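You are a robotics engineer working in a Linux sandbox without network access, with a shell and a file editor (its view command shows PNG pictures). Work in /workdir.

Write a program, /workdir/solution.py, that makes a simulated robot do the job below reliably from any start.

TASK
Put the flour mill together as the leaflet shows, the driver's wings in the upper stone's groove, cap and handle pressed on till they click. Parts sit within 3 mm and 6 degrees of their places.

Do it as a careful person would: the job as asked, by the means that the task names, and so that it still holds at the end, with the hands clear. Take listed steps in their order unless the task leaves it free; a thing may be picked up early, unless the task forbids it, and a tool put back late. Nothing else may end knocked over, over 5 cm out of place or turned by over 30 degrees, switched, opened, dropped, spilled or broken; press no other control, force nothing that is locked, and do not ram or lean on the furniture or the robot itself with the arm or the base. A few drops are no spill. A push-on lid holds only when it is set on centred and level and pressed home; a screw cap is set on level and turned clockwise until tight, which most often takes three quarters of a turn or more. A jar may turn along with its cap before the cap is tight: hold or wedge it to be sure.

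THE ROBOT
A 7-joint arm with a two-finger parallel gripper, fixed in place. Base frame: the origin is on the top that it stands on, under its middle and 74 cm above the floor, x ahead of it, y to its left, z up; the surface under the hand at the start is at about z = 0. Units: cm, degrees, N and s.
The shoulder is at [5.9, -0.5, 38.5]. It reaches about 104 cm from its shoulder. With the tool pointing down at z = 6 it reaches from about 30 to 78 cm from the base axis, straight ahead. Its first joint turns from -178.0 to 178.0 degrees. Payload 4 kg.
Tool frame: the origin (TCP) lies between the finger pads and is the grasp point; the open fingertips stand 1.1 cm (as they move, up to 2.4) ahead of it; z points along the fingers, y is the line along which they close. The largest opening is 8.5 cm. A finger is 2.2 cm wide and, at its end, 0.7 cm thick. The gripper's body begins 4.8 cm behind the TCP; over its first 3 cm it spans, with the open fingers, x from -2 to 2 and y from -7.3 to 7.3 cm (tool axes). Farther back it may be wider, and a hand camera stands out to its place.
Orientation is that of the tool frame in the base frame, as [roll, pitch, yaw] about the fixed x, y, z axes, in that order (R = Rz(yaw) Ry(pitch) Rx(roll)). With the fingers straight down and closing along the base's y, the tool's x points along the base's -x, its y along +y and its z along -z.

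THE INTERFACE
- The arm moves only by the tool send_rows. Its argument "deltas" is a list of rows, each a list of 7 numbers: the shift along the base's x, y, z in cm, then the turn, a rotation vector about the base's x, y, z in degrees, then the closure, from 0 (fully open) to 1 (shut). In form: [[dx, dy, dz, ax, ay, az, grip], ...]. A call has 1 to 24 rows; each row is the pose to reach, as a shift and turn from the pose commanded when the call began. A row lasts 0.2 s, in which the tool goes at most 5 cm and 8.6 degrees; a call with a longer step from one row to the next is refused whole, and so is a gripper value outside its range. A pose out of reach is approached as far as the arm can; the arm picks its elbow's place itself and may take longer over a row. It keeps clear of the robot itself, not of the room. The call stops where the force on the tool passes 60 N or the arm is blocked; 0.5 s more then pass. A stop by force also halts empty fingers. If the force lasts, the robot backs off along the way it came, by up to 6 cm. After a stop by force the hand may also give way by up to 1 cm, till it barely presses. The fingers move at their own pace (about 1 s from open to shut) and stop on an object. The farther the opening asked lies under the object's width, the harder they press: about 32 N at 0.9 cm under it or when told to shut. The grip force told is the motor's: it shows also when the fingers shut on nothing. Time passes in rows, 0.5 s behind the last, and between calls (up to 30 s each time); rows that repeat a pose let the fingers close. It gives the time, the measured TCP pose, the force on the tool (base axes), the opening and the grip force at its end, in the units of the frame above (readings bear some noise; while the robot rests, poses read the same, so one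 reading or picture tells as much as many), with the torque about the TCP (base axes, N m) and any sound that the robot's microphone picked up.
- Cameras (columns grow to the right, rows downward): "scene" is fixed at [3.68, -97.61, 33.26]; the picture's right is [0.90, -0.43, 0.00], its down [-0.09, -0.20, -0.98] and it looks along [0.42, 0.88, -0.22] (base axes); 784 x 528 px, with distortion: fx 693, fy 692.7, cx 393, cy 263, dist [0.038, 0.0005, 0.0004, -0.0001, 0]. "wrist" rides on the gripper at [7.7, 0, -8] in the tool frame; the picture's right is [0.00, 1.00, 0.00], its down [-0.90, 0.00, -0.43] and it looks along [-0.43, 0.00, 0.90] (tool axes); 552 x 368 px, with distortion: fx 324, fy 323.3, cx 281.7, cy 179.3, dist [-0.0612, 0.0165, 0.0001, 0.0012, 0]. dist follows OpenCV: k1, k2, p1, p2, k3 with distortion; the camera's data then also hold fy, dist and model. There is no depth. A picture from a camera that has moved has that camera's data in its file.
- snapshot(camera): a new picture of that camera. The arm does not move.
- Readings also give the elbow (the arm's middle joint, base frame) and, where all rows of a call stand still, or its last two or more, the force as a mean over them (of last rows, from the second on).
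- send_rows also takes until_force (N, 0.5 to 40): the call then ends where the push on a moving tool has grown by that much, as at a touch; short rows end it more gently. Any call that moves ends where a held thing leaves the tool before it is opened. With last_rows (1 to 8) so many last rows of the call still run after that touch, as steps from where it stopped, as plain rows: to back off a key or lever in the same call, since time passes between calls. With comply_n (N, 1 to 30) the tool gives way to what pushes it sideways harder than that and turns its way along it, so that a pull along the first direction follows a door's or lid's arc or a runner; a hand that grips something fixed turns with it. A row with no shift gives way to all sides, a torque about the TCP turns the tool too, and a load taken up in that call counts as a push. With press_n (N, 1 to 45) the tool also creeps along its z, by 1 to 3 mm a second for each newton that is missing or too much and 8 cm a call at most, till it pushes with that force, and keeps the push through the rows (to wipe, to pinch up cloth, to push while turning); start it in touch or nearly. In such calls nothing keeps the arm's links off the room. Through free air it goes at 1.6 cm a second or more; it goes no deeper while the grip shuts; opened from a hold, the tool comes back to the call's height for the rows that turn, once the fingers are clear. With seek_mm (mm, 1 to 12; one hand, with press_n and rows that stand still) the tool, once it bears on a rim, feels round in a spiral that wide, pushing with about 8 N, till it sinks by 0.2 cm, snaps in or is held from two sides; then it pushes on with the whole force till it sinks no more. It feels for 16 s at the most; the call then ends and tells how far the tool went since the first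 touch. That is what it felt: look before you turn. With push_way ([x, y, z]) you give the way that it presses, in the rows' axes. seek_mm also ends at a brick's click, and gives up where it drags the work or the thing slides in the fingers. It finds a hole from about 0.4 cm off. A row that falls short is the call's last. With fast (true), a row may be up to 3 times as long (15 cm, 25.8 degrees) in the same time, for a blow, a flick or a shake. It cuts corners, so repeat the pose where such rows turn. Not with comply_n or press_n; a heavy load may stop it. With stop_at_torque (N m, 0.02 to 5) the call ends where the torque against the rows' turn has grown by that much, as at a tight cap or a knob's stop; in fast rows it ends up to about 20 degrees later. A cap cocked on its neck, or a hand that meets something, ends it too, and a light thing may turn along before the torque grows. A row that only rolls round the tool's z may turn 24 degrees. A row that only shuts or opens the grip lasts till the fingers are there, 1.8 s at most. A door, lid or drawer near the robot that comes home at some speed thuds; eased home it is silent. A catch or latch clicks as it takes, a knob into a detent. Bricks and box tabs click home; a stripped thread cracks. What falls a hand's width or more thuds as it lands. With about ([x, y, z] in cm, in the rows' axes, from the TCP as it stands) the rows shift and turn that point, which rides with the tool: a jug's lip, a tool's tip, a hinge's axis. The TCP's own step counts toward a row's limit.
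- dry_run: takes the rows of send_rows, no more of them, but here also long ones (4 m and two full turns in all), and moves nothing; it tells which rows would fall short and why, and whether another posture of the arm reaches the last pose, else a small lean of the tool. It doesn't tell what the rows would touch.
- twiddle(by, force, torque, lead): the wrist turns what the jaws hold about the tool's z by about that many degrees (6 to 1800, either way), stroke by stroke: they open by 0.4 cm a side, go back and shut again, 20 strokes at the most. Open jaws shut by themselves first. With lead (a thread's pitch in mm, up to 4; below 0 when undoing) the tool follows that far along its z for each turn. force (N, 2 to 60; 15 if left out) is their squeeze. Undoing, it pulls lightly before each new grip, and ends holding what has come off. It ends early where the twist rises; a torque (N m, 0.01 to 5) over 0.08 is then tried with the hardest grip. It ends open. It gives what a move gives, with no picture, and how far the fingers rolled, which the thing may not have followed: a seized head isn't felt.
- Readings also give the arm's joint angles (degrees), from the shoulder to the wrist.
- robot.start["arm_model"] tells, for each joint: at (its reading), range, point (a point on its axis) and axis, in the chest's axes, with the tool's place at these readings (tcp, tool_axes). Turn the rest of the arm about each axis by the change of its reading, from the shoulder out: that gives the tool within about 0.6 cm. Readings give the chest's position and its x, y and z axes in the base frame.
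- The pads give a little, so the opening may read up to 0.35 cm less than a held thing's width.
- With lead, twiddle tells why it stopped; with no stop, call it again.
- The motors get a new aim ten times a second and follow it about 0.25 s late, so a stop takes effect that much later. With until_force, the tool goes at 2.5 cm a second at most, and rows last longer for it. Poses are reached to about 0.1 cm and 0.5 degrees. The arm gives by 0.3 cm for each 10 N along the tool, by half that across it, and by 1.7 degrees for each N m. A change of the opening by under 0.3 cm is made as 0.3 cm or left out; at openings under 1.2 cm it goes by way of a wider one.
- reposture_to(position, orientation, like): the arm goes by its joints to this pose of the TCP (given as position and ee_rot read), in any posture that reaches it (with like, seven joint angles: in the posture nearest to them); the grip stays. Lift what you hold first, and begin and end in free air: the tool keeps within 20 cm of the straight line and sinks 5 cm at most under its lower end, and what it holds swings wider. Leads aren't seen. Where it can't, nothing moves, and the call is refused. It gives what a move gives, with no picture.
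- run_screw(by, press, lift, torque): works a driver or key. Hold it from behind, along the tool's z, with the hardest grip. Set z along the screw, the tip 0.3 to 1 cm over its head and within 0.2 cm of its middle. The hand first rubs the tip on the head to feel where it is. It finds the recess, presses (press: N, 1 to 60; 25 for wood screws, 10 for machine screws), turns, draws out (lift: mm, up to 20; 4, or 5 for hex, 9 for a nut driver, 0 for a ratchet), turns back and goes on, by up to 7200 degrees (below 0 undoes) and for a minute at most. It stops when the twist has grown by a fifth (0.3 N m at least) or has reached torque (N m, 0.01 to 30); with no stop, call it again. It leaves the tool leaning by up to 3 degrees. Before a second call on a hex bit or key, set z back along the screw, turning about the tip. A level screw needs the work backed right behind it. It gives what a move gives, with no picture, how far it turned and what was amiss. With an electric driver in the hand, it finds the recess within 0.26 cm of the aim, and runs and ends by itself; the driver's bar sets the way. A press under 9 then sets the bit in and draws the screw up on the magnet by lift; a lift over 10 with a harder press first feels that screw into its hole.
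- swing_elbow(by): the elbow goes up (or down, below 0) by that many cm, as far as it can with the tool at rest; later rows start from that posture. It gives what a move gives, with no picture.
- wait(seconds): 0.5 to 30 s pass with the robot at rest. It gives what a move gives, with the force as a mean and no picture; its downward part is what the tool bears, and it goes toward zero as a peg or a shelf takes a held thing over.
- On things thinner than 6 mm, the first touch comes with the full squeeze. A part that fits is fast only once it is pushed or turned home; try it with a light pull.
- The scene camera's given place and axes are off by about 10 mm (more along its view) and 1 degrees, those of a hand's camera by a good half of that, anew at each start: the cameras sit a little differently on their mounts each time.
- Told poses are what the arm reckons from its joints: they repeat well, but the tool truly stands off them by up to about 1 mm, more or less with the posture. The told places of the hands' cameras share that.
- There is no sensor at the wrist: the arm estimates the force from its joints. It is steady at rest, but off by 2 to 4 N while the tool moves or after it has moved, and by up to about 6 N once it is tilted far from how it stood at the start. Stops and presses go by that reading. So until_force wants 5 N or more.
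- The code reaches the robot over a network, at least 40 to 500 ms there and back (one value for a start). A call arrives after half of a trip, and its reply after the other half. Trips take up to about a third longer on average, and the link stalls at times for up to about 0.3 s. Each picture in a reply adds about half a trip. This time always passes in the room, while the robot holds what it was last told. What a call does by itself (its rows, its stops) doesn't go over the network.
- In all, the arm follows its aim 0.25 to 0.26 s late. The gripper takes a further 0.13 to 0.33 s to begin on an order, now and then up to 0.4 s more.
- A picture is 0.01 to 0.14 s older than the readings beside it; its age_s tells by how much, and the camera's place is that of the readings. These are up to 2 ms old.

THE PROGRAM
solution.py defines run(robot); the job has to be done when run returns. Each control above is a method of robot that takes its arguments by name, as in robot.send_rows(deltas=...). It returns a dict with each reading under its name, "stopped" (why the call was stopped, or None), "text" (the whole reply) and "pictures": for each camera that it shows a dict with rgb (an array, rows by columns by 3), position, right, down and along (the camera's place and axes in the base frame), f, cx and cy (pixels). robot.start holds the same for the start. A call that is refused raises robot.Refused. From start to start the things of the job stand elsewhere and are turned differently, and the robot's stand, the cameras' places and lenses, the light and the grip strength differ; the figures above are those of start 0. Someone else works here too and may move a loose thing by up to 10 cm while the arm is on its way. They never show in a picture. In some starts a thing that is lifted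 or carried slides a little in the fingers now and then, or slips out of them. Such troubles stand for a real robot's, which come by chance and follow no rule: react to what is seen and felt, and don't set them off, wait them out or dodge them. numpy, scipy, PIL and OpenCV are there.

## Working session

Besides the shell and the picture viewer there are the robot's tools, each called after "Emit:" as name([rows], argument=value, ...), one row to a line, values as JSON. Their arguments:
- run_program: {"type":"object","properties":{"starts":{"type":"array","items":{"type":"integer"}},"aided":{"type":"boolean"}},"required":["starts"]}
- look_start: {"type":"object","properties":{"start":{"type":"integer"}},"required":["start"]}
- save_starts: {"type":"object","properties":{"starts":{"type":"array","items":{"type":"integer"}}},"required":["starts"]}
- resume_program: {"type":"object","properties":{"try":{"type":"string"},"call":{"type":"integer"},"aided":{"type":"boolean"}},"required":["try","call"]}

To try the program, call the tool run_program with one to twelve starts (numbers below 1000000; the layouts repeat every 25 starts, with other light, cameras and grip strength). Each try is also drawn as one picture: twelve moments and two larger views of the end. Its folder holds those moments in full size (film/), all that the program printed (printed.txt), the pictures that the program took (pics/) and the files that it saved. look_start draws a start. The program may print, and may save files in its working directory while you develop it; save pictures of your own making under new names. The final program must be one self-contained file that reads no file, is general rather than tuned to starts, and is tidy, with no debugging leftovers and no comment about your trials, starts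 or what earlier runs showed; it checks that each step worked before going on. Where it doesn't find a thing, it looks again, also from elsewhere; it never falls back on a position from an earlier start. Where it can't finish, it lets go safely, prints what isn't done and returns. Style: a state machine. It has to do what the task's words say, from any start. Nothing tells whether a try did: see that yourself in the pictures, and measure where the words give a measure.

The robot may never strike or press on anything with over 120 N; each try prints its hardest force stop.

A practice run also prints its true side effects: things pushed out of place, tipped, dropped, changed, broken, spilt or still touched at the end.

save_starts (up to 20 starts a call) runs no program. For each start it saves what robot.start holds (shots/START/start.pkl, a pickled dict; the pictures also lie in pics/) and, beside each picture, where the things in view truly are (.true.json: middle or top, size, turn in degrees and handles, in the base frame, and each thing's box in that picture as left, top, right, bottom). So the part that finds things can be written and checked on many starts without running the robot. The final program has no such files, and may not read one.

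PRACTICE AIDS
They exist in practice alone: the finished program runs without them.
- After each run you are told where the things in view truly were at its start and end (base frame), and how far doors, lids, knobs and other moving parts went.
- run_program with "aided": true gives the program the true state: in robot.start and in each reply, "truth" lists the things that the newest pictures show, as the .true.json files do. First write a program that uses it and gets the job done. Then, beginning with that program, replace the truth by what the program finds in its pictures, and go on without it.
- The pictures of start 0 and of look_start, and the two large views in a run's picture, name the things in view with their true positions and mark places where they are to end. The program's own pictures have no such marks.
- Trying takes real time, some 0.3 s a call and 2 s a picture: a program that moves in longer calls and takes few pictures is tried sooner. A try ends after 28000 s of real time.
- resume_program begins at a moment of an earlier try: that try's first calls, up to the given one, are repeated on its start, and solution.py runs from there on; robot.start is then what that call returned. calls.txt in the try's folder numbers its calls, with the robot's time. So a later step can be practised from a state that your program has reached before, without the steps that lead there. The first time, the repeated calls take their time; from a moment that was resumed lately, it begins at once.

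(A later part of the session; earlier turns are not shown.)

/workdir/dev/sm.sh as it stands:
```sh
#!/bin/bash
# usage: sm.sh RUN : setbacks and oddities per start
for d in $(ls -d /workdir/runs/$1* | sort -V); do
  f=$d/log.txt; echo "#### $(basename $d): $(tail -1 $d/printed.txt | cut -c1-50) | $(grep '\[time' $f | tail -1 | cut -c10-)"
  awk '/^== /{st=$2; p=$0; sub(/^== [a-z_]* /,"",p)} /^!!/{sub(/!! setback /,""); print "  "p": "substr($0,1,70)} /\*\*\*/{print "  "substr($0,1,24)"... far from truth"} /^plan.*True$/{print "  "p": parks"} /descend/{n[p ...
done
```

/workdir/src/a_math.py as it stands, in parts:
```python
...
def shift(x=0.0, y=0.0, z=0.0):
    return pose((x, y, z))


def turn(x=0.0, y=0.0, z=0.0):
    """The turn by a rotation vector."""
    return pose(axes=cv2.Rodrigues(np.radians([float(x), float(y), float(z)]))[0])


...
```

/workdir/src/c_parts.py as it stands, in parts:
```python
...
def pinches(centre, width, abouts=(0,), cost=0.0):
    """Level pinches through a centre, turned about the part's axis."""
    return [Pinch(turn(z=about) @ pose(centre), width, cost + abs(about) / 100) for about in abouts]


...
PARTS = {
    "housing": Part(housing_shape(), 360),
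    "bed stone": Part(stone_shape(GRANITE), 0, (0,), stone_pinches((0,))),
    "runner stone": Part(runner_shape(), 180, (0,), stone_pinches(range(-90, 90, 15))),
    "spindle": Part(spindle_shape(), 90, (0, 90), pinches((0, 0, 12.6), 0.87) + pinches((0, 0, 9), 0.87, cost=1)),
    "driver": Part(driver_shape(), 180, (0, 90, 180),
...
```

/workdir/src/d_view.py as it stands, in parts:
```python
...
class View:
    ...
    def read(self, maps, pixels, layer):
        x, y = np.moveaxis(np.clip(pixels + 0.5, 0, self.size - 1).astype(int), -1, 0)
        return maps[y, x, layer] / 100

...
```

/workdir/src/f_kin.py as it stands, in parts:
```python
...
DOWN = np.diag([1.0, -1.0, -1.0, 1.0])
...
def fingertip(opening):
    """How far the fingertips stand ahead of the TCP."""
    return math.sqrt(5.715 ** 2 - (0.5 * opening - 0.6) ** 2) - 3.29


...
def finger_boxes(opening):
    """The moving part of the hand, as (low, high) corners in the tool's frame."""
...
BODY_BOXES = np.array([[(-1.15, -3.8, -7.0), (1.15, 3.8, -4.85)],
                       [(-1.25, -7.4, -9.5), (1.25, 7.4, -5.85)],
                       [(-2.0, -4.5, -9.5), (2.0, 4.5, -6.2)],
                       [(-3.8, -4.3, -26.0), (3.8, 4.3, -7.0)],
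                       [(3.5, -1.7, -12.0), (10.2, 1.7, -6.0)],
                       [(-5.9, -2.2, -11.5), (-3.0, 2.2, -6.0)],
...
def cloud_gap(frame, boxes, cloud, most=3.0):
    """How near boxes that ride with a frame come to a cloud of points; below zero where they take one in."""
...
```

```bash
cd /workdir && sed -n 1,290p src/n_job.py
```

```text
# ----------------------------------------------------------------------------
# The job, as a state machine
# ----------------------------------------------------------------------------

# seat: the part's pose in the mill's frame. entry: how far from the seat it first meets anything.
# guide: the part that it has to line up with there. bed: the part that it lines up with in the end.
# short: how far from the seat the fingers take it. snug: within that of the seat, a touch means that it is on.
# finish: the state that brings it home once it is let go. way: the side from which it comes.
Step = namedtuple("Step", "name seat entry guide bed short snug finish way", defaults=(0.0, 0.35, "check", Z))
SPINDLE_FOOT = 4.0
SPINDLE_TIP = SPINDLE_FOOT + SPINDLE_LENGTH


def threaded(name, height, guide, bed, **more):
    return Step(name, shift(z=height), SPINDLE_TIP - height, guide, bed, **more)


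STEPS = [
    Step("bed stone", shift(z=DECK), BUSH_TOP - DECK, "housing", "housing"),
    Step("runner stone", shift(z=DECK + STONE), 0.0, "housing", "housing"),
    Step("spindle", shift(z=SPINDLE_FOOT), DECK + 2 * STONE - SPINDLE_FOOT, "housing", "housing"),
    threaded("driver", 9.8, "spindle", "runner stone"),
    threaded("spring", 12.2, "spindle", "driver"),
    threaded("hoop", DECK, "housing", "runner stone", short=2.2, snug=4.7, finish="rock"),
    threaded("hopper", 11.0, "hoop", "hoop"),
    threaded("bar", 14.9, "spindle", "hopper"),
    threaded("crank", 16.6, "spindle", "bar"),
    threaded("cap", 18.2, "spindle", "spindle", snug=0.8, finish="click"),
    Step("handle", shift(PIN_AT, 0, 17.4), PIN_TOP - 0.8, "crank", "crank", snug=0.8, finish="click"),
    Step("drawer", shift(0, FRONT, SILL), 7.8, "housing", "housing", short=2.9, snug=3.5, finish="shut", way=-Y),
]
HOVER, SLIDE, TOUCH = 1.3, 2.0, 7.0
MOST_SETBACKS, MOST_PECKS, MOST_PUSHES, MOST_NUDGES = 5, 16, 24, 3


class Job(Scout):
    """Each state is a method that does one thing, checks it, and names the next state."""

    def __init__(self, robot):
        super().__init__(robot)
        self.step, self.done = STEPS[0], []
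        self.setbacks, self.nudges, self.shunned = 0, Counter(), []
        self.clicks_before, self.mill_in_doubt = 0, False
        self.grip = self.source = self.target = None
        self.parking = False
        self.turned, self.drop = np.eye(4), 0.0

    @property
    def next_look(self):
        return "inspect" if self.step.name in self.done else "check"

    @property
    def clicked(self):
        return self.arm.clicks > self.clicks_before

    @property
    def entry(self):
        return 0.0 if self.parking else self.step.entry

    @property
    def way(self):
        return Z if self.parking else self.world.at["housing"][:3, :3] @ self.step.way

    def run(self, state="start"):
        while state != "end":
            dbg("==", state, self.step.name); checkpoint(self, state)  #dbg
            try:
                state = getattr(self, state)()
            except (Setback, self.arm.robot.Refused) as setback:
                dbg("!! setback", state, setback)  #dbg
                self.setbacks += 1
                state = "recover" if self.setbacks <= MOST_SETBACKS else "give_up"

    def mill_frame(self, name):
        """The mill's frame as a seated part has it: moved to that part's axis at its top, and turned with it."""
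        housing, part = self.world.at["housing"], PARTS[name]
        local = inverse(housing) @ self.world.at[name]
        top = apply(local, (0, 0, part.shape.corners[:, 2].max()))
        return housing @ shift(*top[:2]) @ turn(z=wrap(heading(local[:3, 0]), part.period) if part.period else 0)

    def track(self, height):
        """The pose of the part on its way down, at a height over its seat."""
        if self.parking:
            return raised(self.target.at, height)
        step = self.step
        high = step.entry - 1.9
        low = max(high - 1.5, 0.3 * high)
        share = np.interp(height, (low, high), (0, 1)) if high > 0 else 1
        frame = between(self.mill_frame(step.bed), self.mill_frame(step.guide), share)
        return pose(self.way * height + Z * min(height / 10, 0.2) * (1 - self.way[2])) @ frame @ step.seat @ self.turned

    def height(self):
        """How far the held part is over its seat."""
        return (self.arm.tool @ self.in_hand - self.track(0))[:3, 3] @ self.way

    def on_mill(self, at):
        """Whether a part at this pose is over the place where it belongs."""
        seat = self.world.at["housing"] @ self.step.seat
        return np.linalg.norm(at[:2, 3] - seat[:2, 3]) < 2.5 and at[2, 3] > seat[2, 3] - 1.5

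    def holding(self):
        return abs(self.arm.opening - self.grip.width) < max(0.25, 0.15 * self.grip.width)

    def must_hold(self):
        if not self.holding():
            raise Setback("it is not in the fingers")

    def start(self):
        self.survey(20 * (self.setbacks % 3) - 60 * (self.setbacks % 3 == 2))
        return "locate"

    def locate(self):
        if len(self.done) >= LIMIT: return "end"  #dbg
        self.passed_over = ("housing", *self.done)
        if self.mill_in_doubt:
            self.find_mill()
        if len(self.done) == len(STEPS):
            return "inspect"
        self.step = STEPS[len(self.done)]
        if not (self.step.name in self.world.at and self.measure(self.step.name) or self.find(self.step.name)):
            raise Setback("it is not to be seen")
        return "plan"

    def move_mill(self, to):
        """Notes a new pose of the housing. What is on it goes along."""
        move = to @ inverse(self.world.at["housing"])
        for name in ("housing", *self.done):
            self.world.at[name] = move @ self.world.at[name]

    def find_mill(self):
        before = self.world.at["housing"]
        found = self.measure("housing") or self.find("housing")
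        now, self.world.at["housing"] = self.world.at.get("housing"), before
        if not found:
            raise Setback("the mill is not to be seen")
        self.move_mill(now)
        self.mill_in_doubt = False

    def see_mill(self, views):
        """Makes sure that the mill still stands where it stood, give or take a little."""
        shape, views = PARTS["housing"].shape, self.screened(views, "housing")
        belief = leeway((0.1, 0.1, 0.01), (0.01, 0.01, 0.3))
        at = fit(shape, self.world.at["housing"], views, belief, (3, 2, 1.5, 1, 1))[0]
        dbg("mill", likeness(shape, at, views), err("housing", at))  #dbg
        if likeness(shape, at, views)[0] < FOUND - 0.1:
            self.find_mill()
        else:
            self.move_mill(at)

    def plan(self):
        step, self.parking = self.step, False
        self.drop = 0.0 if self.on_mill(self.world.at[step.name]) else step.short
        goal = pose(self.way * self.drop) @ self.world.at["housing"] @ step.seat
        move = plan_move(self.world, step.name, goal, step.entry * self.way[2] + HOVER, self.shunned)
        if move is None:
            raise Setback("no grip will do")
        self.grip, self.source, self.target, self.parking = move
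        self.turned, self.drop = (np.eye(4), 0.0) if self.parking else (inverse(goal) @ self.target.at, self.drop)
        dbg("plan", self.grip.cost, self.grip.tool[:3, 3], self.source.cost, stance(self.source.tool), self.source.opening, self.target.cost, stance(self.target.tool), self.target.opening, self.parking)  #dbg
        return "pick"

    def grasp(self, above):
        """Comes down on the part from a height, if it is still where it was seen, and closes the fingers on it."""
        name, arm, grip = self.step.name, self.arm, self.grip
        shape, at, up = PARTS[name].shape, self.source.at, way_up(self.source.tool)
        self.go(within_reach(pose(up * above) @ self.source.tool))
        arm.open_to(self.source.opening)
        views = self.screened([self.snap()], name)
        at = fit(shape, at, views, leeway((0.1, 0.1, 0.04), (0.3, 0.3, 1)), (3, 2, 1.5, 1, 1))[0]
        dbg("before pick", likeness(shape, at, views), change(self.source.at, at)); show("pick", views, shape, at)  #dbg
        if name not in self.done and not stays(shape, at, views, 2.0, 0.22):
            raise Setback("it has moved")
        tool = at @ grip.tool
        if not (arm.line(pose(up * 3) @ tool, 1.0, until_force=12) and arm.line(tool, 0.3, until_force=9)):
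            if apart(arm.tool, tool) > 0.45:
                self.shunned.append(grip)
                raise Setback("the fingers met something")
        arm.open_to(0)
        off = apply(inverse(arm.tool), tool[:3, 3])
        dbg("gripped", arm.opening, grip.width, off)  #dbg
        if not self.holding():
            self.shunned.append(grip)
            raise Setback("the fingers did not close on it")
        self.held, self.in_hand = name, shift(off[0], 0, off[2]) @ inverse(grip.tool)

    def pick(self):
        at = self.source.at
        clear = self.entry + HOVER + SLIDE - (at[2, 3] - self.track(0)[2, 3]) if self.on_mill(at) else 0.0
        self.grasp(max(5.0, clear))
        self.clicks_before = self.arm.clicks
        self.arm.move_by(way_up(self.source.tool) * max(6.0, clear), 0.6)
        self.must_hold()
        return "carry"

    def see_held(self, earlier=()):
        """Finds how the part sits between the pads, from a new picture and earlier ones. Gives the picture."""
        part, view = PARTS[self.held], self.snap()
        self.must_hold()
        views = [each.taken_from(view.tool) for each in earlier] + self.screened([view], self.held)
        score, at = find_held(part, view.tool @ self.in_hand, self.grip, views)
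        dbg("held", score, change(view.tool @ self.in_hand @ pose(self.grip.centre), at @ pose(self.grip.centre)), err(self.held, at)); show("held", views[-1:], part.shape, at)  #dbg
        self.in_hand = inverse(view.tool) @ at
        return view

    def see_guide(self, views):
        """Sets the place of the guide right, by the pictures that also show the held part."""
        name, world = self.step.guide, self.world
        shape, before = PARTS[name].shape, world.at[name]
        if name == "spindle":
            self.see_spindle(views, 0.3)
        else:
            belief = leeway((0.08, 0.08, 0.02), (0.05, 0.05, 0.3))
            world.at[name] = fit(shape, before, self.screened(views, name), belief, (3, 2, 1.5, 1, 1))[0]
        dbg("guide", likeness(shape, world.at[name], views), change(before @ shift(z=shape.corners[:, 2].max()), world.at[name] @ shift(z=shape.corners[:, 2].max())), err(name, world.at[name])); show("guide", views[-1:], shape, world.at[name])  #dbg

    def see_spindle(self, views, lean):
        """Finds how the seated spindle leans and is turned."""
        shape, at = PARTS["spindle"].shape, self.world.at["spindle"]
        views, belief = self.screened(views, "spindle"), leeway((0.02, 0.02, 0.03), (lean, lean, 3 * lean))
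        starts = [nudged(at, np.r_[0, 0, 0, step]) for step in lattice(1.5 * lean, 1.0)]
        fits = [fit(shape, start, views, belief, (3, 2, 1.5, 1, 1), STILL[0], at)[0] for start in starts]
        self.world.at["spindle"] = max(fits, key=lambda at: likeness(shape, at, views)[0])

    def carry(self):
        self.go(within_reach(raised(self.track(self.entry + HOVER), SLIDE) @ inverse(self.in_hand)), 3.0)
        return "align"

    def align(self):
        views = [self.see_held()]
        if not (self.done or self.parking or self.setbacks or stays(PARTS["housing"].shape, self.world.at["housing"],
                                                   self.screened(views, "housing"), 10.0, 0.15)):
            return "put_back"
        for _ in range(3):
            self.arm.line(self.track(self.entry + HOVER) @ inverse(self.in_hand), 0.5)
            before = self.in_hand
            views = [views[-1], self.see_held(views[-1:])]
            if apart(before, self.in_hand) < 0.3:
                break
        if not self.parking:
            self.see_guide(views)
        self.arm.line(self.track(self.entry + 0.7) @ inverse(self.in_hand), 0.3, until_force=TOUCH)
        return "insert"

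    def descend(self, down_to, aside):
        """Lowers the held part along its track, a little aside of it, till it touches. False if it did."""
        start = self.height()
        heights = np.linspace(start, down_to, 2 + int(abs(start - down_to) / 0.14))[1:]
        fading = np.clip((heights + 1) / start, 0, 1) if start > 1 else np.ones(len(heights))
        poses = [nudged(self.track(height), aside * share) for height, share in zip(heights, fading)]
        free = self.arm.follow([at @ inverse(self.in_hand) for at in poses], until_force=TOUCH)
        dbg("  descend", free, self.height(), aside, self.arm.force, self.arm.clicks)  #dbg
        self.must_hold()
        return free

    def insert(self):
        """Lowers the part to its seat. Where it catches, lifts it a hair and tries again beside that place."""
        aside, pecks, caught, snug = np.zeros(6), 0, math.inf, 0.35 if self.parking else self.step.snug
        for _ in range(MOST_PECKS):
            if self.descend(self.drop or -1.0, aside) and not self.drop:
                self.see_held()
                if self.height() < -0.7 and not self.parking:
                    raise Setback("it finds nothing to rest on")
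            if self.height() < max(snug, self.drop + 0.2):
                return "release"
            if self.height() < caught - 0.4:
                pecks = 0
            if pecks % 8 == 0:
                self.see_held()
                if self.height() < snug or self.parking:
                    return "release"
            caught, pecks = self.height(), pecks + 1
            spread = (0.12 if caught > self.entry - 0.5 or self.held == "spindle" else 0.06) * math.sqrt(pecks)
            aside = np.r_[apply(swing(Z, self.way) @ turn(z=137.5 * pecks), (spread, 0, 0)),
                          Z * (0, 1, -1)[pecks % 3] * min(pecks / 2, 5) * max(self.way[2], 0.2)]
            self.arm.move_by(self.way * 0.35, 0.35)
            self.arm.line(nudged(self.track(caught + 0.35), aside) @ inverse(self.in_hand), 0.3)
        raise Setback("it does not go in")

    def let_go(self):
        arm, name = self.arm, self.held
        self.world.at[name] = arm.tool @ self.in_hand
        arm.open_to(self.target.opening)
        self.held = None
        arm.move_by(way_up(arm.tool) * max(5.0, self.entry * self.way[2] + 1.0), 0.8)
        arm.open_to(FULL_OPENING)

    def release(self):
        self.let_go()
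```

```bash
cd /workdir && sed -n 290,520p src/n_job.py; cat dev/rec.py; cat dev/off.py
```

```text
        self.let_go()
        return "locate" if self.parking else self.step.finish

    def put_back(self):
        """Frees the hand, so as to look for the mill afresh."""
        self.target, self.parking, self.drop, self.mill_in_doubt = self.source, True, 0.0, True
        self.setbacks += 1
        return "carry"

    def proud(self):
        """How far from its seat the part is thought to be."""
        return (self.world.at[self.step.name] - self.track(0))[:3, 3] @ self.way

    def best_pushers(self, choices, opening):
        """Of several sets of tool poses, given in the frame of the seated part, the set that suits the arm best."""
        home, cloud, spin = self.track(0), self.world.cloud(self.step.name), self.arm.stance()[5]

        def cost(tool):
            return effort(tool) + 10 * max(1.0 - self.world.room(tool, opening, cloud), 0) + abs(stance(tool)[5] - spin) / 200

        return min(([home @ each for each in choice] for choice in choices), key=lambda tools: sum(map(cost, tools)))

    def rock(self):
        """Works the snug hoop down over the stones, with the open fingertips on one side and the other in turn."""
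        arm, edge = self.arm, shift(-1.1, 0, fingertip(FULL_OPENING))
        tools = self.best_pushers([[turn(z=yaw + side) @ shift(3.5, 0, 5.4) @ turn(y=25) @ edge @ turn(z=side + spin) @ DOWN
                                    for side in (0, 180)] for yaw in range(0, 180, 15) for spin in (0, 180)], FULL_OPENING)
        sides, gains, lead = [self.proud()] * 2, [1.0, 1.0], 1.0
        for k in range(MOST_PUSHES):
            side = k % 2
            self.go(raised(tools[side], max(sides) + 1.4))
            arm.line(raised(tools[side], max(min(sides) - lead, -1.1)), 0.3, until_force=36)
            height = (arm.tool - tools[side])[2, 3]
            dbg("  rock", height, arm.force)  #dbg
            gains[side], sides[side] = sides[side] - height, height
            lead += 0.2 * (gains[side] < 0.4)
            arm.move_by(Z * 2.5, 0.8)
            self.world.at["hoop"] = self.track(max(*sides, 0))
            if max(gains) < 0.15 and (max(sides) < 0.2 or lead > 2.2):
                break
        return "check"

    def click(self):
        """Presses the part home with the shut fingertips, harder each time, till it clicks."""
        arm, top = self.arm, PARTS[self.step.name].shape.corners[:, 2].max()
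        tool, = self.best_pushers([[shift(z=top + fingertip(0)) @ turn(z=yaw) @ DOWN] for yaw in range(0, 360, 15)], 0)
        arm.open_to(0)
        self.go(raised(tool, self.proud() + 1.4))
        arm.line(raised(tool, -1.0), 0.2, until_force=TOUCH)
        dbg("  touch", (arm.tool - tool)[2, 3], arm.force, arm.clicks)  #dbg
        for force in (9, 13, 17, 21, 26, 31, 38, 45):
            if not self.clicked:
                arm.follow([arm.aim] * 6, press_n=force)
                dbg("  press", force, (arm.tool - tool)[2, 3], arm.force, arm.clicks)  #dbg
        self.world.at[self.step.name] = self.track(max((arm.tool - tool)[2, 3], 0))
        arm.move_by(Z * 5, 0.8)
        arm.open_to(FULL_OPENING)
        return "check"

    def shut(self):
        """Pushes the drawer in by its knob, with the side of the shut fingers."""
        arm = self.arm
        tool, = self.best_pushers([[shift(0, -3.4, 0.7) @ turn(x=lean) @ turn(z=yaw) @ DOWN @ shift(z=-fingertip(0))]
                                   for lean in (0, 10, 20) for yaw in (-90, 90)], 0)
        arm.open_to(0)
        self.go(pose(self.way * (self.proud() + 1.6)) @ tool)
        arm.line(pose(self.way * -0.8) @ tool, 0.2, until_force=TOUCH)
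        dbg("  touch", (arm.tool - tool)[:3, 3] @ self.way, arm.force, arm.clicks)  #dbg
        self.world.at["drawer"] = self.track(max((arm.tool - tool)[:3, 3] @ self.way, 0))
        arm.move_by(self.way * 2, 0.8)
        arm.move_by(Z * 6)
        arm.open_to(FULL_OPENING)
        return self.next_look

    def check(self):
        """Looks whether the part sits in its place."""
        name, world = self.step.name, self.world
        shape, left_at = PARTS[name].shape, world.at[name]
        world.at[name] = self.track(0)
        centre = apply(world.at[name], shape.middle)
        if "spindle" in self.done + [name] and name != "drawer":
            centre = (centre + apply(world.at["spindle"], (0, 0, SPINDLE_LENGTH))) / 2
        views = self.look(centre, 22, 38, 3, name)
        self.see_mill(views)
        views, seat, guesses = self.screened(views, name), self.track(0), []
        for height in np.arange(0, self.entry + 1, 0.4):
            moves = lattice(0.6, 0.15)
            scores = likeness(shape, self.track(height), views, moves, 0.1)
            guesses.append((scores.max(), pose(moves[scores.argmax()]) @ self.track(height)))
        starts = [left_at, seat] + [at for _, at in sorted(guesses, key=lambda guess: -guess[0])[:2]]
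        fits = [fit(shape, at, views, leeway(0.3, 3), (3, 2, 2, 1.5, 1.5, 1, 1))[0] for at in starts]
        score, at = max(((likeness(shape, at, views)[0], at) for at in fits), key=lambda guess: guess[0])
        world.at[name] = at
        if "spindle" in self.done + [name]:
            self.see_spindle(views, 1.0)
            dbg("spindle", change(np.eye(4), inverse(world.at["housing"]) @ world.at["spindle"]), err("spindle", world.at["spindle"]))  #dbg
        dbg("check", score, self.misfit(self.step), err(name, at)); show("check", views, shape, at, [(PARTS["spindle"].shape, world.at["spindle"])])  #dbg
        if score < FOUND - 0.08:
            world.at[name] = left_at
            raise Setback("it is not on the mill")
        return self.verdict()

    def verdict(self):
        """Says how to go on from where the part was just seen."""
        step = self.step
        aside, height = self.misfit(step)
        if step.finish == "click":
            home = self.clicked
        else:
            home = height < 0.35 and aside < (0.2 if step.finish == "shut" else 1.3)
        if not home:
            self.setbacks += 1
            if self.setbacks > MOST_SETBACKS:
                return "give_up"
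            beside = np.linalg.norm((self.track(self.proud()) - self.world.at[step.name])[:3, 3])
            return step.finish if step.finish != "check" and beside < 1.2 and self.proud() < step.snug else "plan"
        if step.name == "runner stone" and self.wants_nudge(step):
            return "straighten"
        self.done.append(step.name)
        self.setbacks, self.shunned = 0, []
        self.world.pile = DECK + STONE * min(len(self.done), 2)
        return "locate"

    def true_place(self, step, at):
        """Of the poses in which a part is in its place, the nearest to a pose."""
        seat, period = self.world.at["housing"] @ step.seat, PARTS[step.name].period
        yaw = heading((inverse(seat) @ at)[:3, 0])
        return seat @ turn(z=yaw - wrap(yaw, period) if period else yaw)

    def misfit(self, step):
        """How far any point of a part is beside its place, and how far above or below."""
        at, corners = self.world.at[step.name], PARTS[step.name].shape.corners
        off = apply(at, corners) - apply(self.true_place(step, at), corners)
        return np.array([np.linalg.norm(off[:, :2], axis=1).max(), np.abs(off[:, 2]).max()])

    def wants_nudge(self, step):
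        return self.misfit(step)[0] > 0.22 and self.nudges[step.name] < MOST_NUDGES

    def straighten(self):
        """Pinches a part that is on but out of true, and slides it to its place."""
        step, world = self.step, self.world
        self.nudges[step.name] += 1
        site = Site(world, PARTS[step.name], world.at[step.name], world.cloud(step.name))
        _, self.grip, self.source, self.target = best_move(site, site, self.shunned)
        if self.grip is None:
            return self.next_look
        dbg("plan", self.grip.cost, self.grip.tool[:3, 3], self.source.cost, stance(self.source.tool), self.source.opening)  #dbg
        self.grasp(5.0)
        self.see_held()
        at = self.arm.tool @ self.in_hand
        move = change(at, self.true_place(step, at)) * (1, 1, 0, 0, 0, 1)
        self.arm.line(nudged(self.arm.tool, move, at[:3, 3]), 0.1, until_force=TOUCH)
        dbg("nudged", move, self.arm.force, self.arm.stopped)  #dbg
        self.let_go()
        return self.next_look

    def inspect(self):
        """Looks the whole mill over, and has what is out of true set right."""
        world, steps = self.world, {step.name: step for step in STEPS}
        views = self.look(apply(world.at["housing"], (1.5, -1.5, 13)), 27, 35, 3)
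        views += self.look(apply(world.at["housing"], (0, FRONT, 6)), 26, 40, 1, "drawer")
        self.see_mill(views)
        astray = []
        for name in ("hoop", "hopper", "bar", "crank", "cap", "handle", "drawer"):
            shape, seen = PARTS[name].shape, self.screened(views, name)
            at = self.mill_frame("crank") @ steps[name].seat if name in ("cap", "handle") else world.at[name]
            at = best_turn(shape, at, seen, 12) if name in ("bar", "crank") else at
            world.at[name] = fit(shape, at, seen, leeway(0.3, (1, 1, 3)), (3, 2, 2, 1.5, 1.5, 1, 1))[0]
            dbg("inspect", name, likeness(shape, world.at[name], seen), self.misfit(steps[name]), err(name, world.at[name]))  #dbg
            if self.misfit(steps[name]).max() > 0.5 or likeness(shape, world.at[name], seen)[0] < 0.12:
                astray.append(name)
        show("inspect", views, PARTS["hopper"].shape + PARTS["housing"].shape.moved(shift(z=-11)), world.at["hopper"], [(PARTS[n].shape, world.at[n]) for n in ("bar", "crank", "cap", "handle", "drawer")])  #dbg
        for name, state in (("bar", "straighten"), ("cap", "straighten"), ("handle", "straighten"), ("drawer", "shut")):
            if self.wants_nudge(steps[name]):
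                self.step = steps[name]
                self.nudges[name] += state == "shut"
                return state
        print("Not quite in place: " + ", ".join(astray) if astray else "The mill is put together.")
        return "end"

    def lift_clear(self):
        """Takes the held part back out the way it went in."""
        if self.way[2] < 0.5 and self.height() < self.entry + 0.5:
            self.arm.line(self.track(self.entry + HOVER) @ inverse(self.in_hand), 0.6, until_force=15)
        self.arm.move_by(Z * np.clip(self.entry + HOVER + SLIDE - self.height(), 2, 16), 0.6, until_force=15)

    def back_off(self):
        """Gets the empty fingers clear of whatever they were at."""
        arm = self.arm
        if self.grip and arm.opening < FULL_OPENING - 0.5:
            arm.open_to(max(arm.opening, min(self.grip.width + 0.8, FULL_OPENING)))
            arm.move_by(way_up(arm.tool) * 6, 0.8, until_force=15)
        arm.open_to(FULL_OPENING)

    def recover(self):
        """Gets the hand clear after a setback, and goes on from what it has or has not in its fingers."""
        if self.world.unseen_below:
            return "start"
        at = self.arm.tool @ self.in_hand if self.held else None
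        if self.held and self.holding():
            if not self.parking and self.on_mill(at) and -0.7 < self.height() < self.step.snug:
                return "release"
            self.lift_clear()
            return "carry" if self.parking or self.setbacks % 2 or self.on_mill(self.source.at) else "put_back"
        self.held = None
        self.back_off()
        if at is None:
            return "locate"
        self.world.at[self.step.name] = raised(at, self.world.ledge(at[None, :3, 3])[0] - at[2, 3])
        return self.next_look if self.on_mill(at) else "locate"

    def give_up(self):
        """Sets down what it holds, gets clear, and tells what is left."""
        with suppress(Setback, self.arm.robot.Refused):
            if self.held and self.holding():
                with suppress(Setback):
                    self.lift_clear()
                    self.go(raised(self.source.at, self.entry + HOVER) @ inverse(self.in_hand), 3.0)
                self.arm.move_by(Z * (1 - self.arm.tool[2, 3]), 0.4, until_force=TOUCH)
                self.let_go()
            self.back_off()
        print("Not done:", ", ".join(step.name for step in STEPS[len(self.done):]) or "the last look over the mill")
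        return "end"


def run(robot):
    robot = REC[0] = Rec(robot)  #dbg
    if RESUME: return resume(robot)  #dbg
    Job(robot).run()

import pickle, time, os
TN={'housing':'flour mill housing','bed stone':'bed stone','runner stone':'runner stone','hoop':'wooden hoop','hopper':'hopper','driver':'winged driver','bar':'bearing bar','crank':'mill crank','cap':'spindle cap','handle':'crank handle','spring':'short spring','spindle':'spindle','drawer':'flour drawer','leaflet':'flour mill leaflet','board1':'hopper board','board2':'millstone board'}
class Rec:
    """dev proxy: logs calls, keeps pictures with readings"""
    def __init__(s,robot,n=0):
        s._r=robot; s.start=robot.start; s.Refused=robot.Refused; s.n=n; s.last=robot.start; s.log=open('log.txt','w'); s.tag=''; s.truth={t['name']:t for t in robot.start.get('truth',None) or []}; s.pic=None; s.wall={}
    def __getattr__(s,name):
        f=getattr(s._r,name)
        def call(**kw):
            t0=time.time(); o=f(**kw); s.n+=1; s.wall[name]=s.wall.get(name,0)+time.time()-t0
            for t in o.get('truth',[]) or []: s.truth[t['name']]=t
            if name=='snapshot':
                d={k:v for k,v in s.last.items() if k not in('pictures','truth','text')}; d['pictures']=o['pictures']; d['truth']=o.get('truth'); d['tag']=s.tag
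                pickle.dump(d,open(f's{s.n:04d}.pkl','wb')); s.pic=s.n
                s.log.write(f'  [{s.n}] snap\n')
            elif name!='dry_run':
                s.last=o; extra=[l for l in o['text'].split('\n') if l.split(':')[0] not in ('t','position','ee_rot','contact_force','wrist_torque','grip_width','grasp_force','joint angles','elbow','chest position','chest axes',"joints allow a turn about the tool's z of")]
                kk=' '.join(f"{k}={np.round(v,2).tolist()}" if k!='deltas' else f"{len(v)}x{np.round(v[-1],2).tolist()}".replace(' ','') for k,v in kw.items())
                s.log.write(f"  [{s.n}] {name if name!='send_rows' else ''} {kk} p={o['position']} F={o['contact_force']} w={o['grip_width']} q={[round(a) for a in o['joint angles']]} {o['stopped'] or ''} {extra or ''}\n".replace(', ',','))
            s.log.flush()
            return o
        return call
REC=[None]; VERBOSE=False
np.set_printoptions(precision=2,suppress=True,linewidth=200)
def dbg(*a):
    t=' '.join(str(np.round(x,2)) if isinstance(x,(np.ndarray,float,np.floating)) else str(x) for x in a)
    if REC[0]: REC[0].log.write(t+'\n'); REC[0].log.flush()
    elif VERBOSE: print(t)
def err(n,at):
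    if at is None: return 'none'
    c=apply(at,PARTS[n].shape.middle); s=f"at {c.round(2)} yaw {heading(at[:3,0]):.1f} tilt {angle(at[:3,2],Z):.1f}"
    T=REC[0].truth if REC[0] else {}
    ts=[T[TN[k]] for k in ([n] if n!='board' else ['board1','board2']) if TN[k] in T]
    if ts:
        t=min(ts,key=lambda t:np.linalg.norm(c-t['centre'])); d=c-t['centre']; p=PARTS[n].period
        if n=='board': d[2]=0
        s+=f" ERR {d.round(2)} y{wrap(heading(at[:3,0])-t['yaw'],p) if p else 0:.1f} t{angle(at[:3,2],Z)-t['tilt']:.0f}"+(' ***' if np.linalg.norm(d)>0.6 else '')
    return s
def draw(v,items,f=1.0,crop=None,size=330):
    im=np.clip(v.rgb[:,:,::-1],0,255).astype(np.uint8); P=[v.pixels(outline(sh,at,v,4)[0]) for sh,at in items]
    if crop is not None:
        px=np.clip(v.pixels(apply(items[crop][1],items[crop][0].corners)),0,v.size); lo=px.min(0);hi=px.max(0); c=(lo+hi)/2; h=min(max(hi-lo)/2+20,260); s=size/(2*h)
        M=np.array([[s,0,size/2-s*c[0]],[0,s,size/2-s*c[1]]]); im=cv2.warpAffine(im,M,(size,size),flags=cv2.INTER_CUBIC)
    else:
        M=np.array([[f,0,(f-1)/2],[0,f,(f-1)/2]]); im=np.ascontiguousarray(cv2.resize(im,None,fx=f,fy=f,interpolation=cv2.INTER_CUBIC))
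    for i,px in enumerate(P):
        for p in px@M[:,:2].T+M[:,2]: cv2.circle(im,tuple(np.round(p*16).astype(int)),11,[(0,255,0),(255,0,255),(255,255,0),(255,0,0)][i%4],-1,cv2.LINE_AA,4)
    return im
def show(tag,views,shape,at,more=()):
    if not REC[0] or at is None: return
    for k,v in enumerate(views):
        im=draw(v,[(shape,at),*more],crop=0,size=400); cv2.putText(im,f'{REC[0].n} {tag}',(3,14),0,0.5,(0,255,255),1); cv2.imwrite(f'o{REC[0].n:04d}_{tag.replace(" ","_")}_{k}.jpg',im)
def checkpoint(job,state):
    REC[0].log.write(f"  [time] {time.strftime('%T')} cpu {time.process_time():.0f} sim {REC[0].last['t']:.0f} "+' '.join(f'{k} {v:.0f}' for k,v in REC[0].wall.items())+'\n')
    d={k:v for k,v in job.__dict__.items() if k not in('arm','world')}
    for k,v in d.items():
        if isinstance(v,tuple) and hasattr(v,'_fields'): d[k]=('NT',type(v).__name__,tuple(v))
    d['shunned']=[]
    w={k:v for k,v in job.world.__dict__.items() if k!='shapes'}; a={k:v for k,v in job.arm.__dict__.items() if k!='robot'}
    pickle.dump((state,d,w,a,REC[0].truth),open(f'ck{REC[0].n:04d}.pkl','wb'))
def resume(robot):
    state,d,w,a,T=pickle.load(open(f'/workdir/runs/{RESUME[0]}/ck{RESUME[1]:04d}.pkl','rb')); robot.n=RESUME[1]; robot.truth={**T,**robot.truth}
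    robot.start={**robot.start,'pictures':{'wrist':dict(position=X,right=X,down=Y,along=Z)}}
    job=Job(robot); job.world.__dict__.update(w); job.arm.__dict__.update(a); job.arm.robot=robot
    for k,v in d.items(): setattr(job,k,globals()[v[1]](*v[2]) if isinstance(v,tuple) and len(v)==3 and v[0]=='NT' else v)
    if 'step' not in d: job.step=STEPS[len(job.done)]
    if 'experiment' in globals(): return experiment(job,state)
    job.run(RESUME[2] if len(RESUME)>2 else state)
import sys; sys.path.insert(0,'dev')
exec(open('dev/lib.py').read())
class R: pass
def state(run,n):
    ck=max(int(f[-8:-4]) for f in glob.glob(f'runs/{run}/ck*') if int(f[-8:-4])<n)
    return pickle.load(open(f'runs/{run}/ck{ck:04d}.pkl','rb'))
def V(run,n):
    st,d,w,a,T=state(run,n)
    D=pickle.load(open(f'runs/{run}/s{n:04d}.pkl','rb')); c=D['pictures']['wrist']; v=View(c,campose(c)@inverse(a['told_mount']),d['mount'],d['table']); v.hand=(hand_shape(D['grip_width']),v.tool); v.screens=[v.hand]; v.truth={t['name']:t for t in D.get('truth') or []}; return v
def terr(name,at,v):
    t=v.truth.get(TN[name]); c=apply(at,PARTS[name].shape.middle)
    return 'no truth' if not t else f"{(c-t['centre']).round(2)} y{wrap(heading(at[:,0])-t['yaw'],PARTS[name].period or 1):.1f} tilt {angle(at[:3,2],Z):.1f}/{t['tilt']}"
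def world_of(run,n):
    st,d,w,a,T=state(run,n); W=World(); W.__dict__.update(w); return W,d,T
```

```bash
cd /workdir && cat dev/lib.py dev/t17.py dev/t19.py dev/sub.py dev/lg.sh dev/ov.py dev/pics.py; nproc; free -g | head -2; dev/sm.sh 028
```

```text
import glob,pickle,os,sys,json,time
for _f in sorted(glob.glob('/workdir/src/[a-m]_*.py')): exec(compile(open(_f).read(),_f,'exec'))
exec(open('/workdir/dev/rec.py').read()); VERBOSE=True
from mont import grid,lab,z as zoom
NOM=pose([7.68,0.01,-8.1],turn(y=-25.5)[:3,:3]@np.array([[0,-1,0],[1,0,0],[0,0,1.]]))
def tool_of(r): return pose(r['position'],Rotation.from_euler('xyz',r['ee_rot'],degrees=True).as_matrix())
def campose(c): return pose(c['position'],np.c_[c['right'],c['down'],c['along']])
TN={'housing':'flour mill housing','bed stone':'bed stone','runner stone':'runner stone','hoop':'wooden hoop','hopper':'hopper','driver':'winged driver','bar':'bearing bar','crank':'mill crank','cap':'spindle cap','handle':'crank handle','spring':'short spring','spindle':'spindle','drawer':'flour drawer','leaflet':'flour mill leaflet','board1':'hopper board','board2':'millstone board'}
SURVEY=[0,1,2,3,4,6,7,8,9,11]
def load(run):
    out=[];T={}
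    for f in sorted(glob.glob(f'/workdir/runs/{run}/s0*.pkl')):
        d=pickle.load(open(f,'rb')); d['file']=os.path.basename(f)[:-4]; out.append(d)
        for t in d.get('truth') or []: T[t['name']]=t
    return out,T
SHAPES={k:p.shape for k,p in PARTS.items()}
HAND=hand_shape(8.52)
def mkviews(D,mount):
    vs=[]
    for d in D:
        c=d['pictures']['wrist']; v=View(c,campose(c)@inverse(NOM),mount,None); v.hand=(hand_shape(d['grip_width']),v.tool); v.screens=[v.hand]; v.tag=d['tag']; v.name=d['file']; vs.append(v)
    t=table_colour(vs[:3])
    for v in vs: v.table=t
    return vs
exec(open('/workdir/dev/off.py').read())
def last_state(run,want):
    for f in sorted(glob.glob(f'runs/{run}/ck*'))[::-1]:
        st,d,w,a,T=pickle.load(open(f,'rb'))
        if st in want: W=World(); W.__dict__.update(w); return W,d,T,f
if __name__=='__main__':
  for s,name in ((3,'runner stone'),(4,'runner stone'),(9,'runner stone'),(12,'runner stone'),(1,'crank')):
    W,d,T,f=last_state(f'028_start{s}',('give_up',)); part=PARTS[name]; at=W.at[name]; c=apply(at,part.shape.middle)
    print(s,'r',np.linalg.norm(c[:2]-SHOULDER_AT[:2]).round(1),'z',c[2].round(2),'yaw rel',round(wrap(heading(at[:3,0])-heading(c-SHOULDER_AT),180)),'tilt',round(angle(at[:3,2],Z),1),rotvec(turn(z=-heading(c-SHOULDER_AT))@swing(Z,at[:3,2])@turn(z=heading(c-SHOULDER_AT))).round(1),T[TN[name]]['tilt'])
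    site=Site(W,part,at,W.cloud(name)); G=grips_of(part); ok=np.flatnonzero(np.isfinite(site.least))
    print('  reachable',len(ok),'holds',[(round(G[k].cost,1),round(site.hold(k).cost,1),round(angle(site.hold(k).tool[:3,2],-Z))) for k in ok if site.hold(k).tool is not None][:12])
  G=grips_of(PARTS['bed stone']); print(sorted({(round(angle(g.tool[:3,2],-Z)),g.cost) for g in G}))
exec(open('/workdir/dev/t17.py').read().split("if __name__")[0])
SEAT={'runner stone':(shift(z=8.4),1.3),'crank':(shift(z=16.6),4.3),'handle':(shift(8.2,0,17.4),3.4)}
def pm(W,name):
    t=time.time(); m=plan_move(W,name,W.at['housing']@SEAT[name][0],SEAT[name][1],[])
    if m is None: print(name,'NONE',round(time.time()-t)); return
    g,s,tt,p=m; print(name,'%.0fs'%(time.time()-t),g.cost,round(g.width,2),g.centre.round(1),round(s.cost,1),stance(s.tool).round(),s.opening.__round__(1),round(tt.cost,1),stance(tt.tool).round(),p); return m
if __name__=='__main__':
  for s,name in ((3,'runner stone'),(4,'runner stone'),(9,'runner stone'),(12,'runner stone'),(1,'crank')):
    W,d,T,f=last_state(f'028_start{s}',('give_up',))
    for k in range(4):
        m=pm(W,name)
        if not m or not m[3]: break
        W.at[name]=m[2].at
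def sub(p,*pairs):
    p='/workdir/src/'+p; s=open(p).read()
    for a,b in zip(pairs[::2],pairs[1::2]):
        assert a in s,(p,a); s=s.replace(a,b)
    open(p,'w').write(s)
def cut(p,a,b,new):
    p='/workdir/src/'+p; s=open(p).read(); i=s.index(a); j=s.index(b,i+1) if b else len(s)
    open(p,'w').write(s[:i]+new+s[j:])
#!/bin/bash
# usage: lg.sh RUN [pattern-from] : short log
f=/workdir/runs/$1/log.txt; [ -f $f ] || f=$(ls -d /workdir/runs/$1*|head -1)/log.txt
sed -n "/${2:-.}/,\$p" $f | grep -v '^  \[' | grep -v '^go' | grep -v '^== \(carry\|align\|release\|check\|pick\|plan\)' | sed 's/  */ /g; s/\[ /[/g; s/ \]/]/g' | cut -c1-170
import sys,glob,cv2
from mont import grid
run=sys.argv[1]; pats=sys.argv[2].split(','); n=int(sys.argv[3]) if len(sys.argv)>3 else 5; lo=int(sys.argv[4]) if len(sys.argv)>4 else 0; hi=int(sys.argv[5]) if len(sys.argv)>5 else 9999
fs=[f for f in sorted(glob.glob(f'/workdir/runs/{run}/o*.jpg')) if any(p in f.split('/')[-1] for p in pats) and lo<=int(f.split('/')[-1][1:5])<=hi]
cv2.imwrite('/workdir/tmp/m.png',grid([cv2.resize(cv2.imread(f),(330,330),interpolation=cv2.INTER_AREA) if n>4 else cv2.imread(f) for f in fs[:20]],n))
import sys,pickle,cv2,numpy as np
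from mont import grid
run=sys.argv[1]; ns=[int(x) for x in sys.argv[2].split(',')]; n=int(sys.argv[3]) if len(sys.argv)>3 else 3; f=float(sys.argv[4]) if len(sys.argv)>4 else 1
ims=[]
for k in ns:
    im=np.ascontiguousarray(pickle.load(open(f'/workdir/runs/{run}/s{k:04d}.pkl','rb'))['pictures']['wrist']['rgb'][:,:,2::-1]).astype(np.uint8)
    im=cv2.resize(im,None,fx=f,fy=f,interpolation=cv2.INTER_CUBIC); cv2.putText(im,str(k),(3,16),0,0.6,(0,255,255),2); ims.append(im)
cv2.imwrite('/workdir/tmp/m.png',grid(ims,n))
2
               total        used        free      shared  buff/cache   available
Mem:               3           0           3           0           0           3
#### 028_start0: The mill is put together. | 19:53:58 cpu 300 sim 1787 send_rows 1207 wait 99 snapshot 76
  spring: carry stopped on the way: stopped in row 12: the held thing left the t
  handle: carry stopped on the way: stopped in row 13: the held thing left the t
  nudge handle
#### 028_start1: Not done: crank, cap, handle, drawer | 19:50:05 cpu 299 sim 1526 send_rows 955 wait 82 snapshot 69
  seek crank 0.35 at [-15.... far from truth
      6   crank: plan no grip will do
#### 028_start2: The mill is put together. | 19:57:28 cpu 319 sim 1882 send_rows 1324 wait 109 snapshot 83
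  crank: pick it has moved
  measure crank 0.06 at [8... far from truth
  held 0.55 [-0.37 -0.11 -... far from truth
  held 0.58 [-0.   -0.   -... far from truth
  check 0.22 [0.2  0.04] a... far from truth
  cap: check it is not on the mill
  measure cap 0.16 at [ 53... far from truth
  nudge bar
#### 028_start3: Not done: runner stone, spindle, driver, spring, h | 19:34:12 cpu 176 sim 505 send_rows 232 wait 31 snapshot 25
      6   runner stone: plan no grip will do
#### 028_start4: Not done: runner stone, spindle, driver, spring, h | 19:34:01 cpu 168 sim 453 send_rows 206 wait 29 snapshot 25
  seek hoop 0.19 at [ 77.9... far from truth
      6   runner stone: plan no grip will do
#### 028_start5: The mill is put together. | 19:54:33 cpu 298 sim 1720 send_rows 1204 wait 94 snapshot 74
  cap: pick it is not in the fingers
#### 028_start6: Not done: hoop, hopper, bar, crank, cap, handle, d | 19:42:10 cpu 213 sim 1113 send_rows 624 wait 85 snapshot 73
  seek hoop 0.21 at [ 59.6... far from truth
  seek hoop 0.24 at [58.04... far from truth
  spring: locate it is not to be seen
  seek hoop 0.2 at [51.73 ... far from truth
  hoop: locate it is not to be seen
  seek hoop 0.18 at [ 73.3... far from truth
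  hoop: locate it is not to be seen
  seek hoop 0.23 at [59.28... far from truth
  hoop: locate it is not to be seen
      2   hoop: locate stopped on the way: it fell short
#### 028_start8: KeyError: 'spindle' | 19:30:32 cpu 116 sim 326 send_rows 146 wait 25 snapshot 22
  seek board 0.42 at [37.0... far from truth
  socket [0.23 0.14 0.08 0... far from truth
  seek hoop 0.33 at [ 80.9... far from truth
  seek handle 0.36 at [ 79... far from truth
#### 028_start9: Not done: runner stone, spindle, driver, spring, h | 19:33:04 cpu 171 sim 486 send_rows 211 wait 37 snapshot 33
  seek hoop 0.22 at [62.85... far from truth
  seek handle 0.32 at [ 72... far from truth
      6   runner stone: plan no grip will do
#### 028_start10: The mill is put together. | 20:00:45 cpu 338 sim 1986 send_rows 1519 wait 125 snapshot 90
  seek crank 0.36 at [-13.... far from truth
  driver: insert it does not go in
  measure crank 0.15 at [-... far from truth
  seek crank 0.2 at [-12.0... far from truth
  handle: plan no grip will do
  nudge cap
  nudge bar
  pecks driver:19 drawer:4
#### 028_start11: Not done: spring, hoop, hopper, bar, crank, cap, h | 19:49:19 cpu 315 sim 1666 send_rows 808 wait 117 snapshot 100
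  seek spring 0.22 at [ -8... far from truth
      2   driver: pick the fingers met something
  seek spring 0.33 at [49.... far from truth
  measure spring 0.29 at [... far from truth
  seek spring 0.31 at [51.... far from truth
  measure spring 0.29 at [... far from truth
  seek spring 0.31 at [ 54... far from truth
  measure spring 0.27 at [... far from truth
  driver: locate it is not to be seen
  seek spring 0.3 at [ 52.... far from truth
  measure spring 0.31 at [... far from truth
  seek spring 0.33 at [ 55... far from truth
  measure spring 0.33 at [... far from truth
  seek spring 0.31 at [49.... far from truth
#### 028_start12: Not done: runner stone, spindle, driver, spring, h | 19:34:41 cpu 177 sim 541 send_rows 245 wait 34 snapshot 29
  seek spring 0.29 at [ 70... far from truth
  runner stone: pick it has moved
  measure runner stone 0.0... far from truth
      5   runner stone: plan no grip will do
```

```bash
cd /workdir && cat > dev/t20.py <<'EOF'
exec(open('/workdir/dev/t17.py').read().split("if __name__")[0])
part=PARTS['bed stone']
for frame,width,cost,tilts,depths in part.pinches[1:]:
    if tilts[0]<0: continue
    tool=frame@turn(y=tilts[0])@DOWN@shift(z=-fingertip(width))
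    print(tilts,cost,round(width,2),[round(cloud_gap(tool,np.r_[finger_boxes(width+e),BODY_BOXES],part.shape.cloud),2) for e in (0.0,0.3,0.6,0.8,1.3,2.0)])
EOF
python dev/t20.py; python dev/t19.py
```

```text
(25,) 1.5 3.81 [np.float64(0.0), 0.09, 0.19, 0.22, 0.24, 0.08]
(25,) 2.2 3.73 [np.float64(0.0), 0.14, 0.19, 0.26, 0.34, 0.28]
(25,) 3.5 3.64 [np.float64(-0.0), 0.1, 0.22, 0.27, 0.4, 0.52]
(30,) 1.5 3.85 [np.float64(0.0), 0.11, 0.16, 0.21, 0.18, 0.04]
(30,) 2.2 3.75 [np.float64(0.0), 0.11, 0.19, 0.23, 0.3, 0.22]
(30,) 3.5 3.53 [np.float64(0.0), 0.12, 0.21, 0.28, 0.44, 0.55]
(35,) 1.5 3.9 [0.0, 0.11, 0.15, 0.19, 0.12, 0.0]
(35,) 2.2 3.73 [np.float64(-0.0), 0.13, 0.18, 0.23, 0.31, 0.16]
(35,) 3.5 3.48 [0.0, 0.13, 0.24, 0.29, 0.45, 0.53]
(40,) 1.5 3.96 [np.float64(0.0), 0.07, 0.14, 0.15, 0.07, np.float64(-0.03)]
(40,) 2.2 3.68 [np.float64(0.0), 0.1, 0.18, 0.24, 0.34, 0.2]
(40,) 3.5 3.45 [np.float64(0.0), 0.15, 0.23, 0.3, 0.44, 0.52]
(45,) 2.2 3.66 [np.float64(0.0), 0.09, 0.17, 0.23, 0.33, 0.22]
(45,) 3.5 3.44 [0.0, 0.14, 0.22, 0.28, 0.42, 0.49]
(50,) 2.2 3.68 [np.float64(0.0), 0.1, 0.16, 0.22, 0.28, 0.18]
(50,) 3.5 3.45 [np.float64(0.0), 0.12, 0.22, 0.26, 0.39, 0.44]
(55,) 2.2 3.73 [np.float64(0.0), 0.09, 0.16, 0.17, 0.22, 0.11]
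(55,) 3.5 3.48 [0.0, 0.1, 0.18, 0.23, 0.35, 0.37]
(60,) 2.2 3.85 [np.float64(-0.01), 0.01, 0.03, 0.04, 0.08, 0.02]
(60,) 3.5 3.53 [np.float64(0.0), 0.11, 0.15, 0.2, 0.27, 0.27]
runner stone 7s 3.5 3.48 [-2.7  1.9  1.9] 0.5 [-16.  82.   5. -14. -23. 148.] 5.5 0.8 [ 10.  50.  13.   6.  34. -10.] False
runner stone 3s 3.5 3.44 [-2.3  2.5  2.1] 0.9 [-10.  89.   5.  -8. -35. -10.] 5.4 1.3 [-31.  68.   4. -43. -13. -74.] True
runner stone 1s 0.6 3.58 [0.  3.2 1.8] 0.3 [ -31.   68.    3.    0.    0. -104.] 4.9 0.3 [  6.  48.  11.   0.   0. -54.] False
runner stone 1s 3.5 3.45 [2.2 2.5 2. ] 0.6 [ -4.  86.   5.   3. -31.   2.] 5.4 1.3 [ 13.  49.  12. -40.  -3. -85.] False
runner stone 0s 3.5 3.45 [-2.2  2.5  2. ] 1.1 [-11.  89.   4. -13. -38. 162.] 5.4 1.0 [ 11.  48.  12.  18.  36. -27.] False
crank 8s 3.5 1.58 [0.  0.8 0.8] 1.7 [  -1.   80.    4.   21.  -17. -135.] 3.6 0.6 [-57.  54.   5.  16.  25. -33.] True
crank 6s 5.2 0.78 [8.2 0.  1.9] 5.5 [ -48.   48.    4.  -37.   33. -132.] 2.8 3.4 [ -5.  49.  20. -28. -28. 135.] False
```

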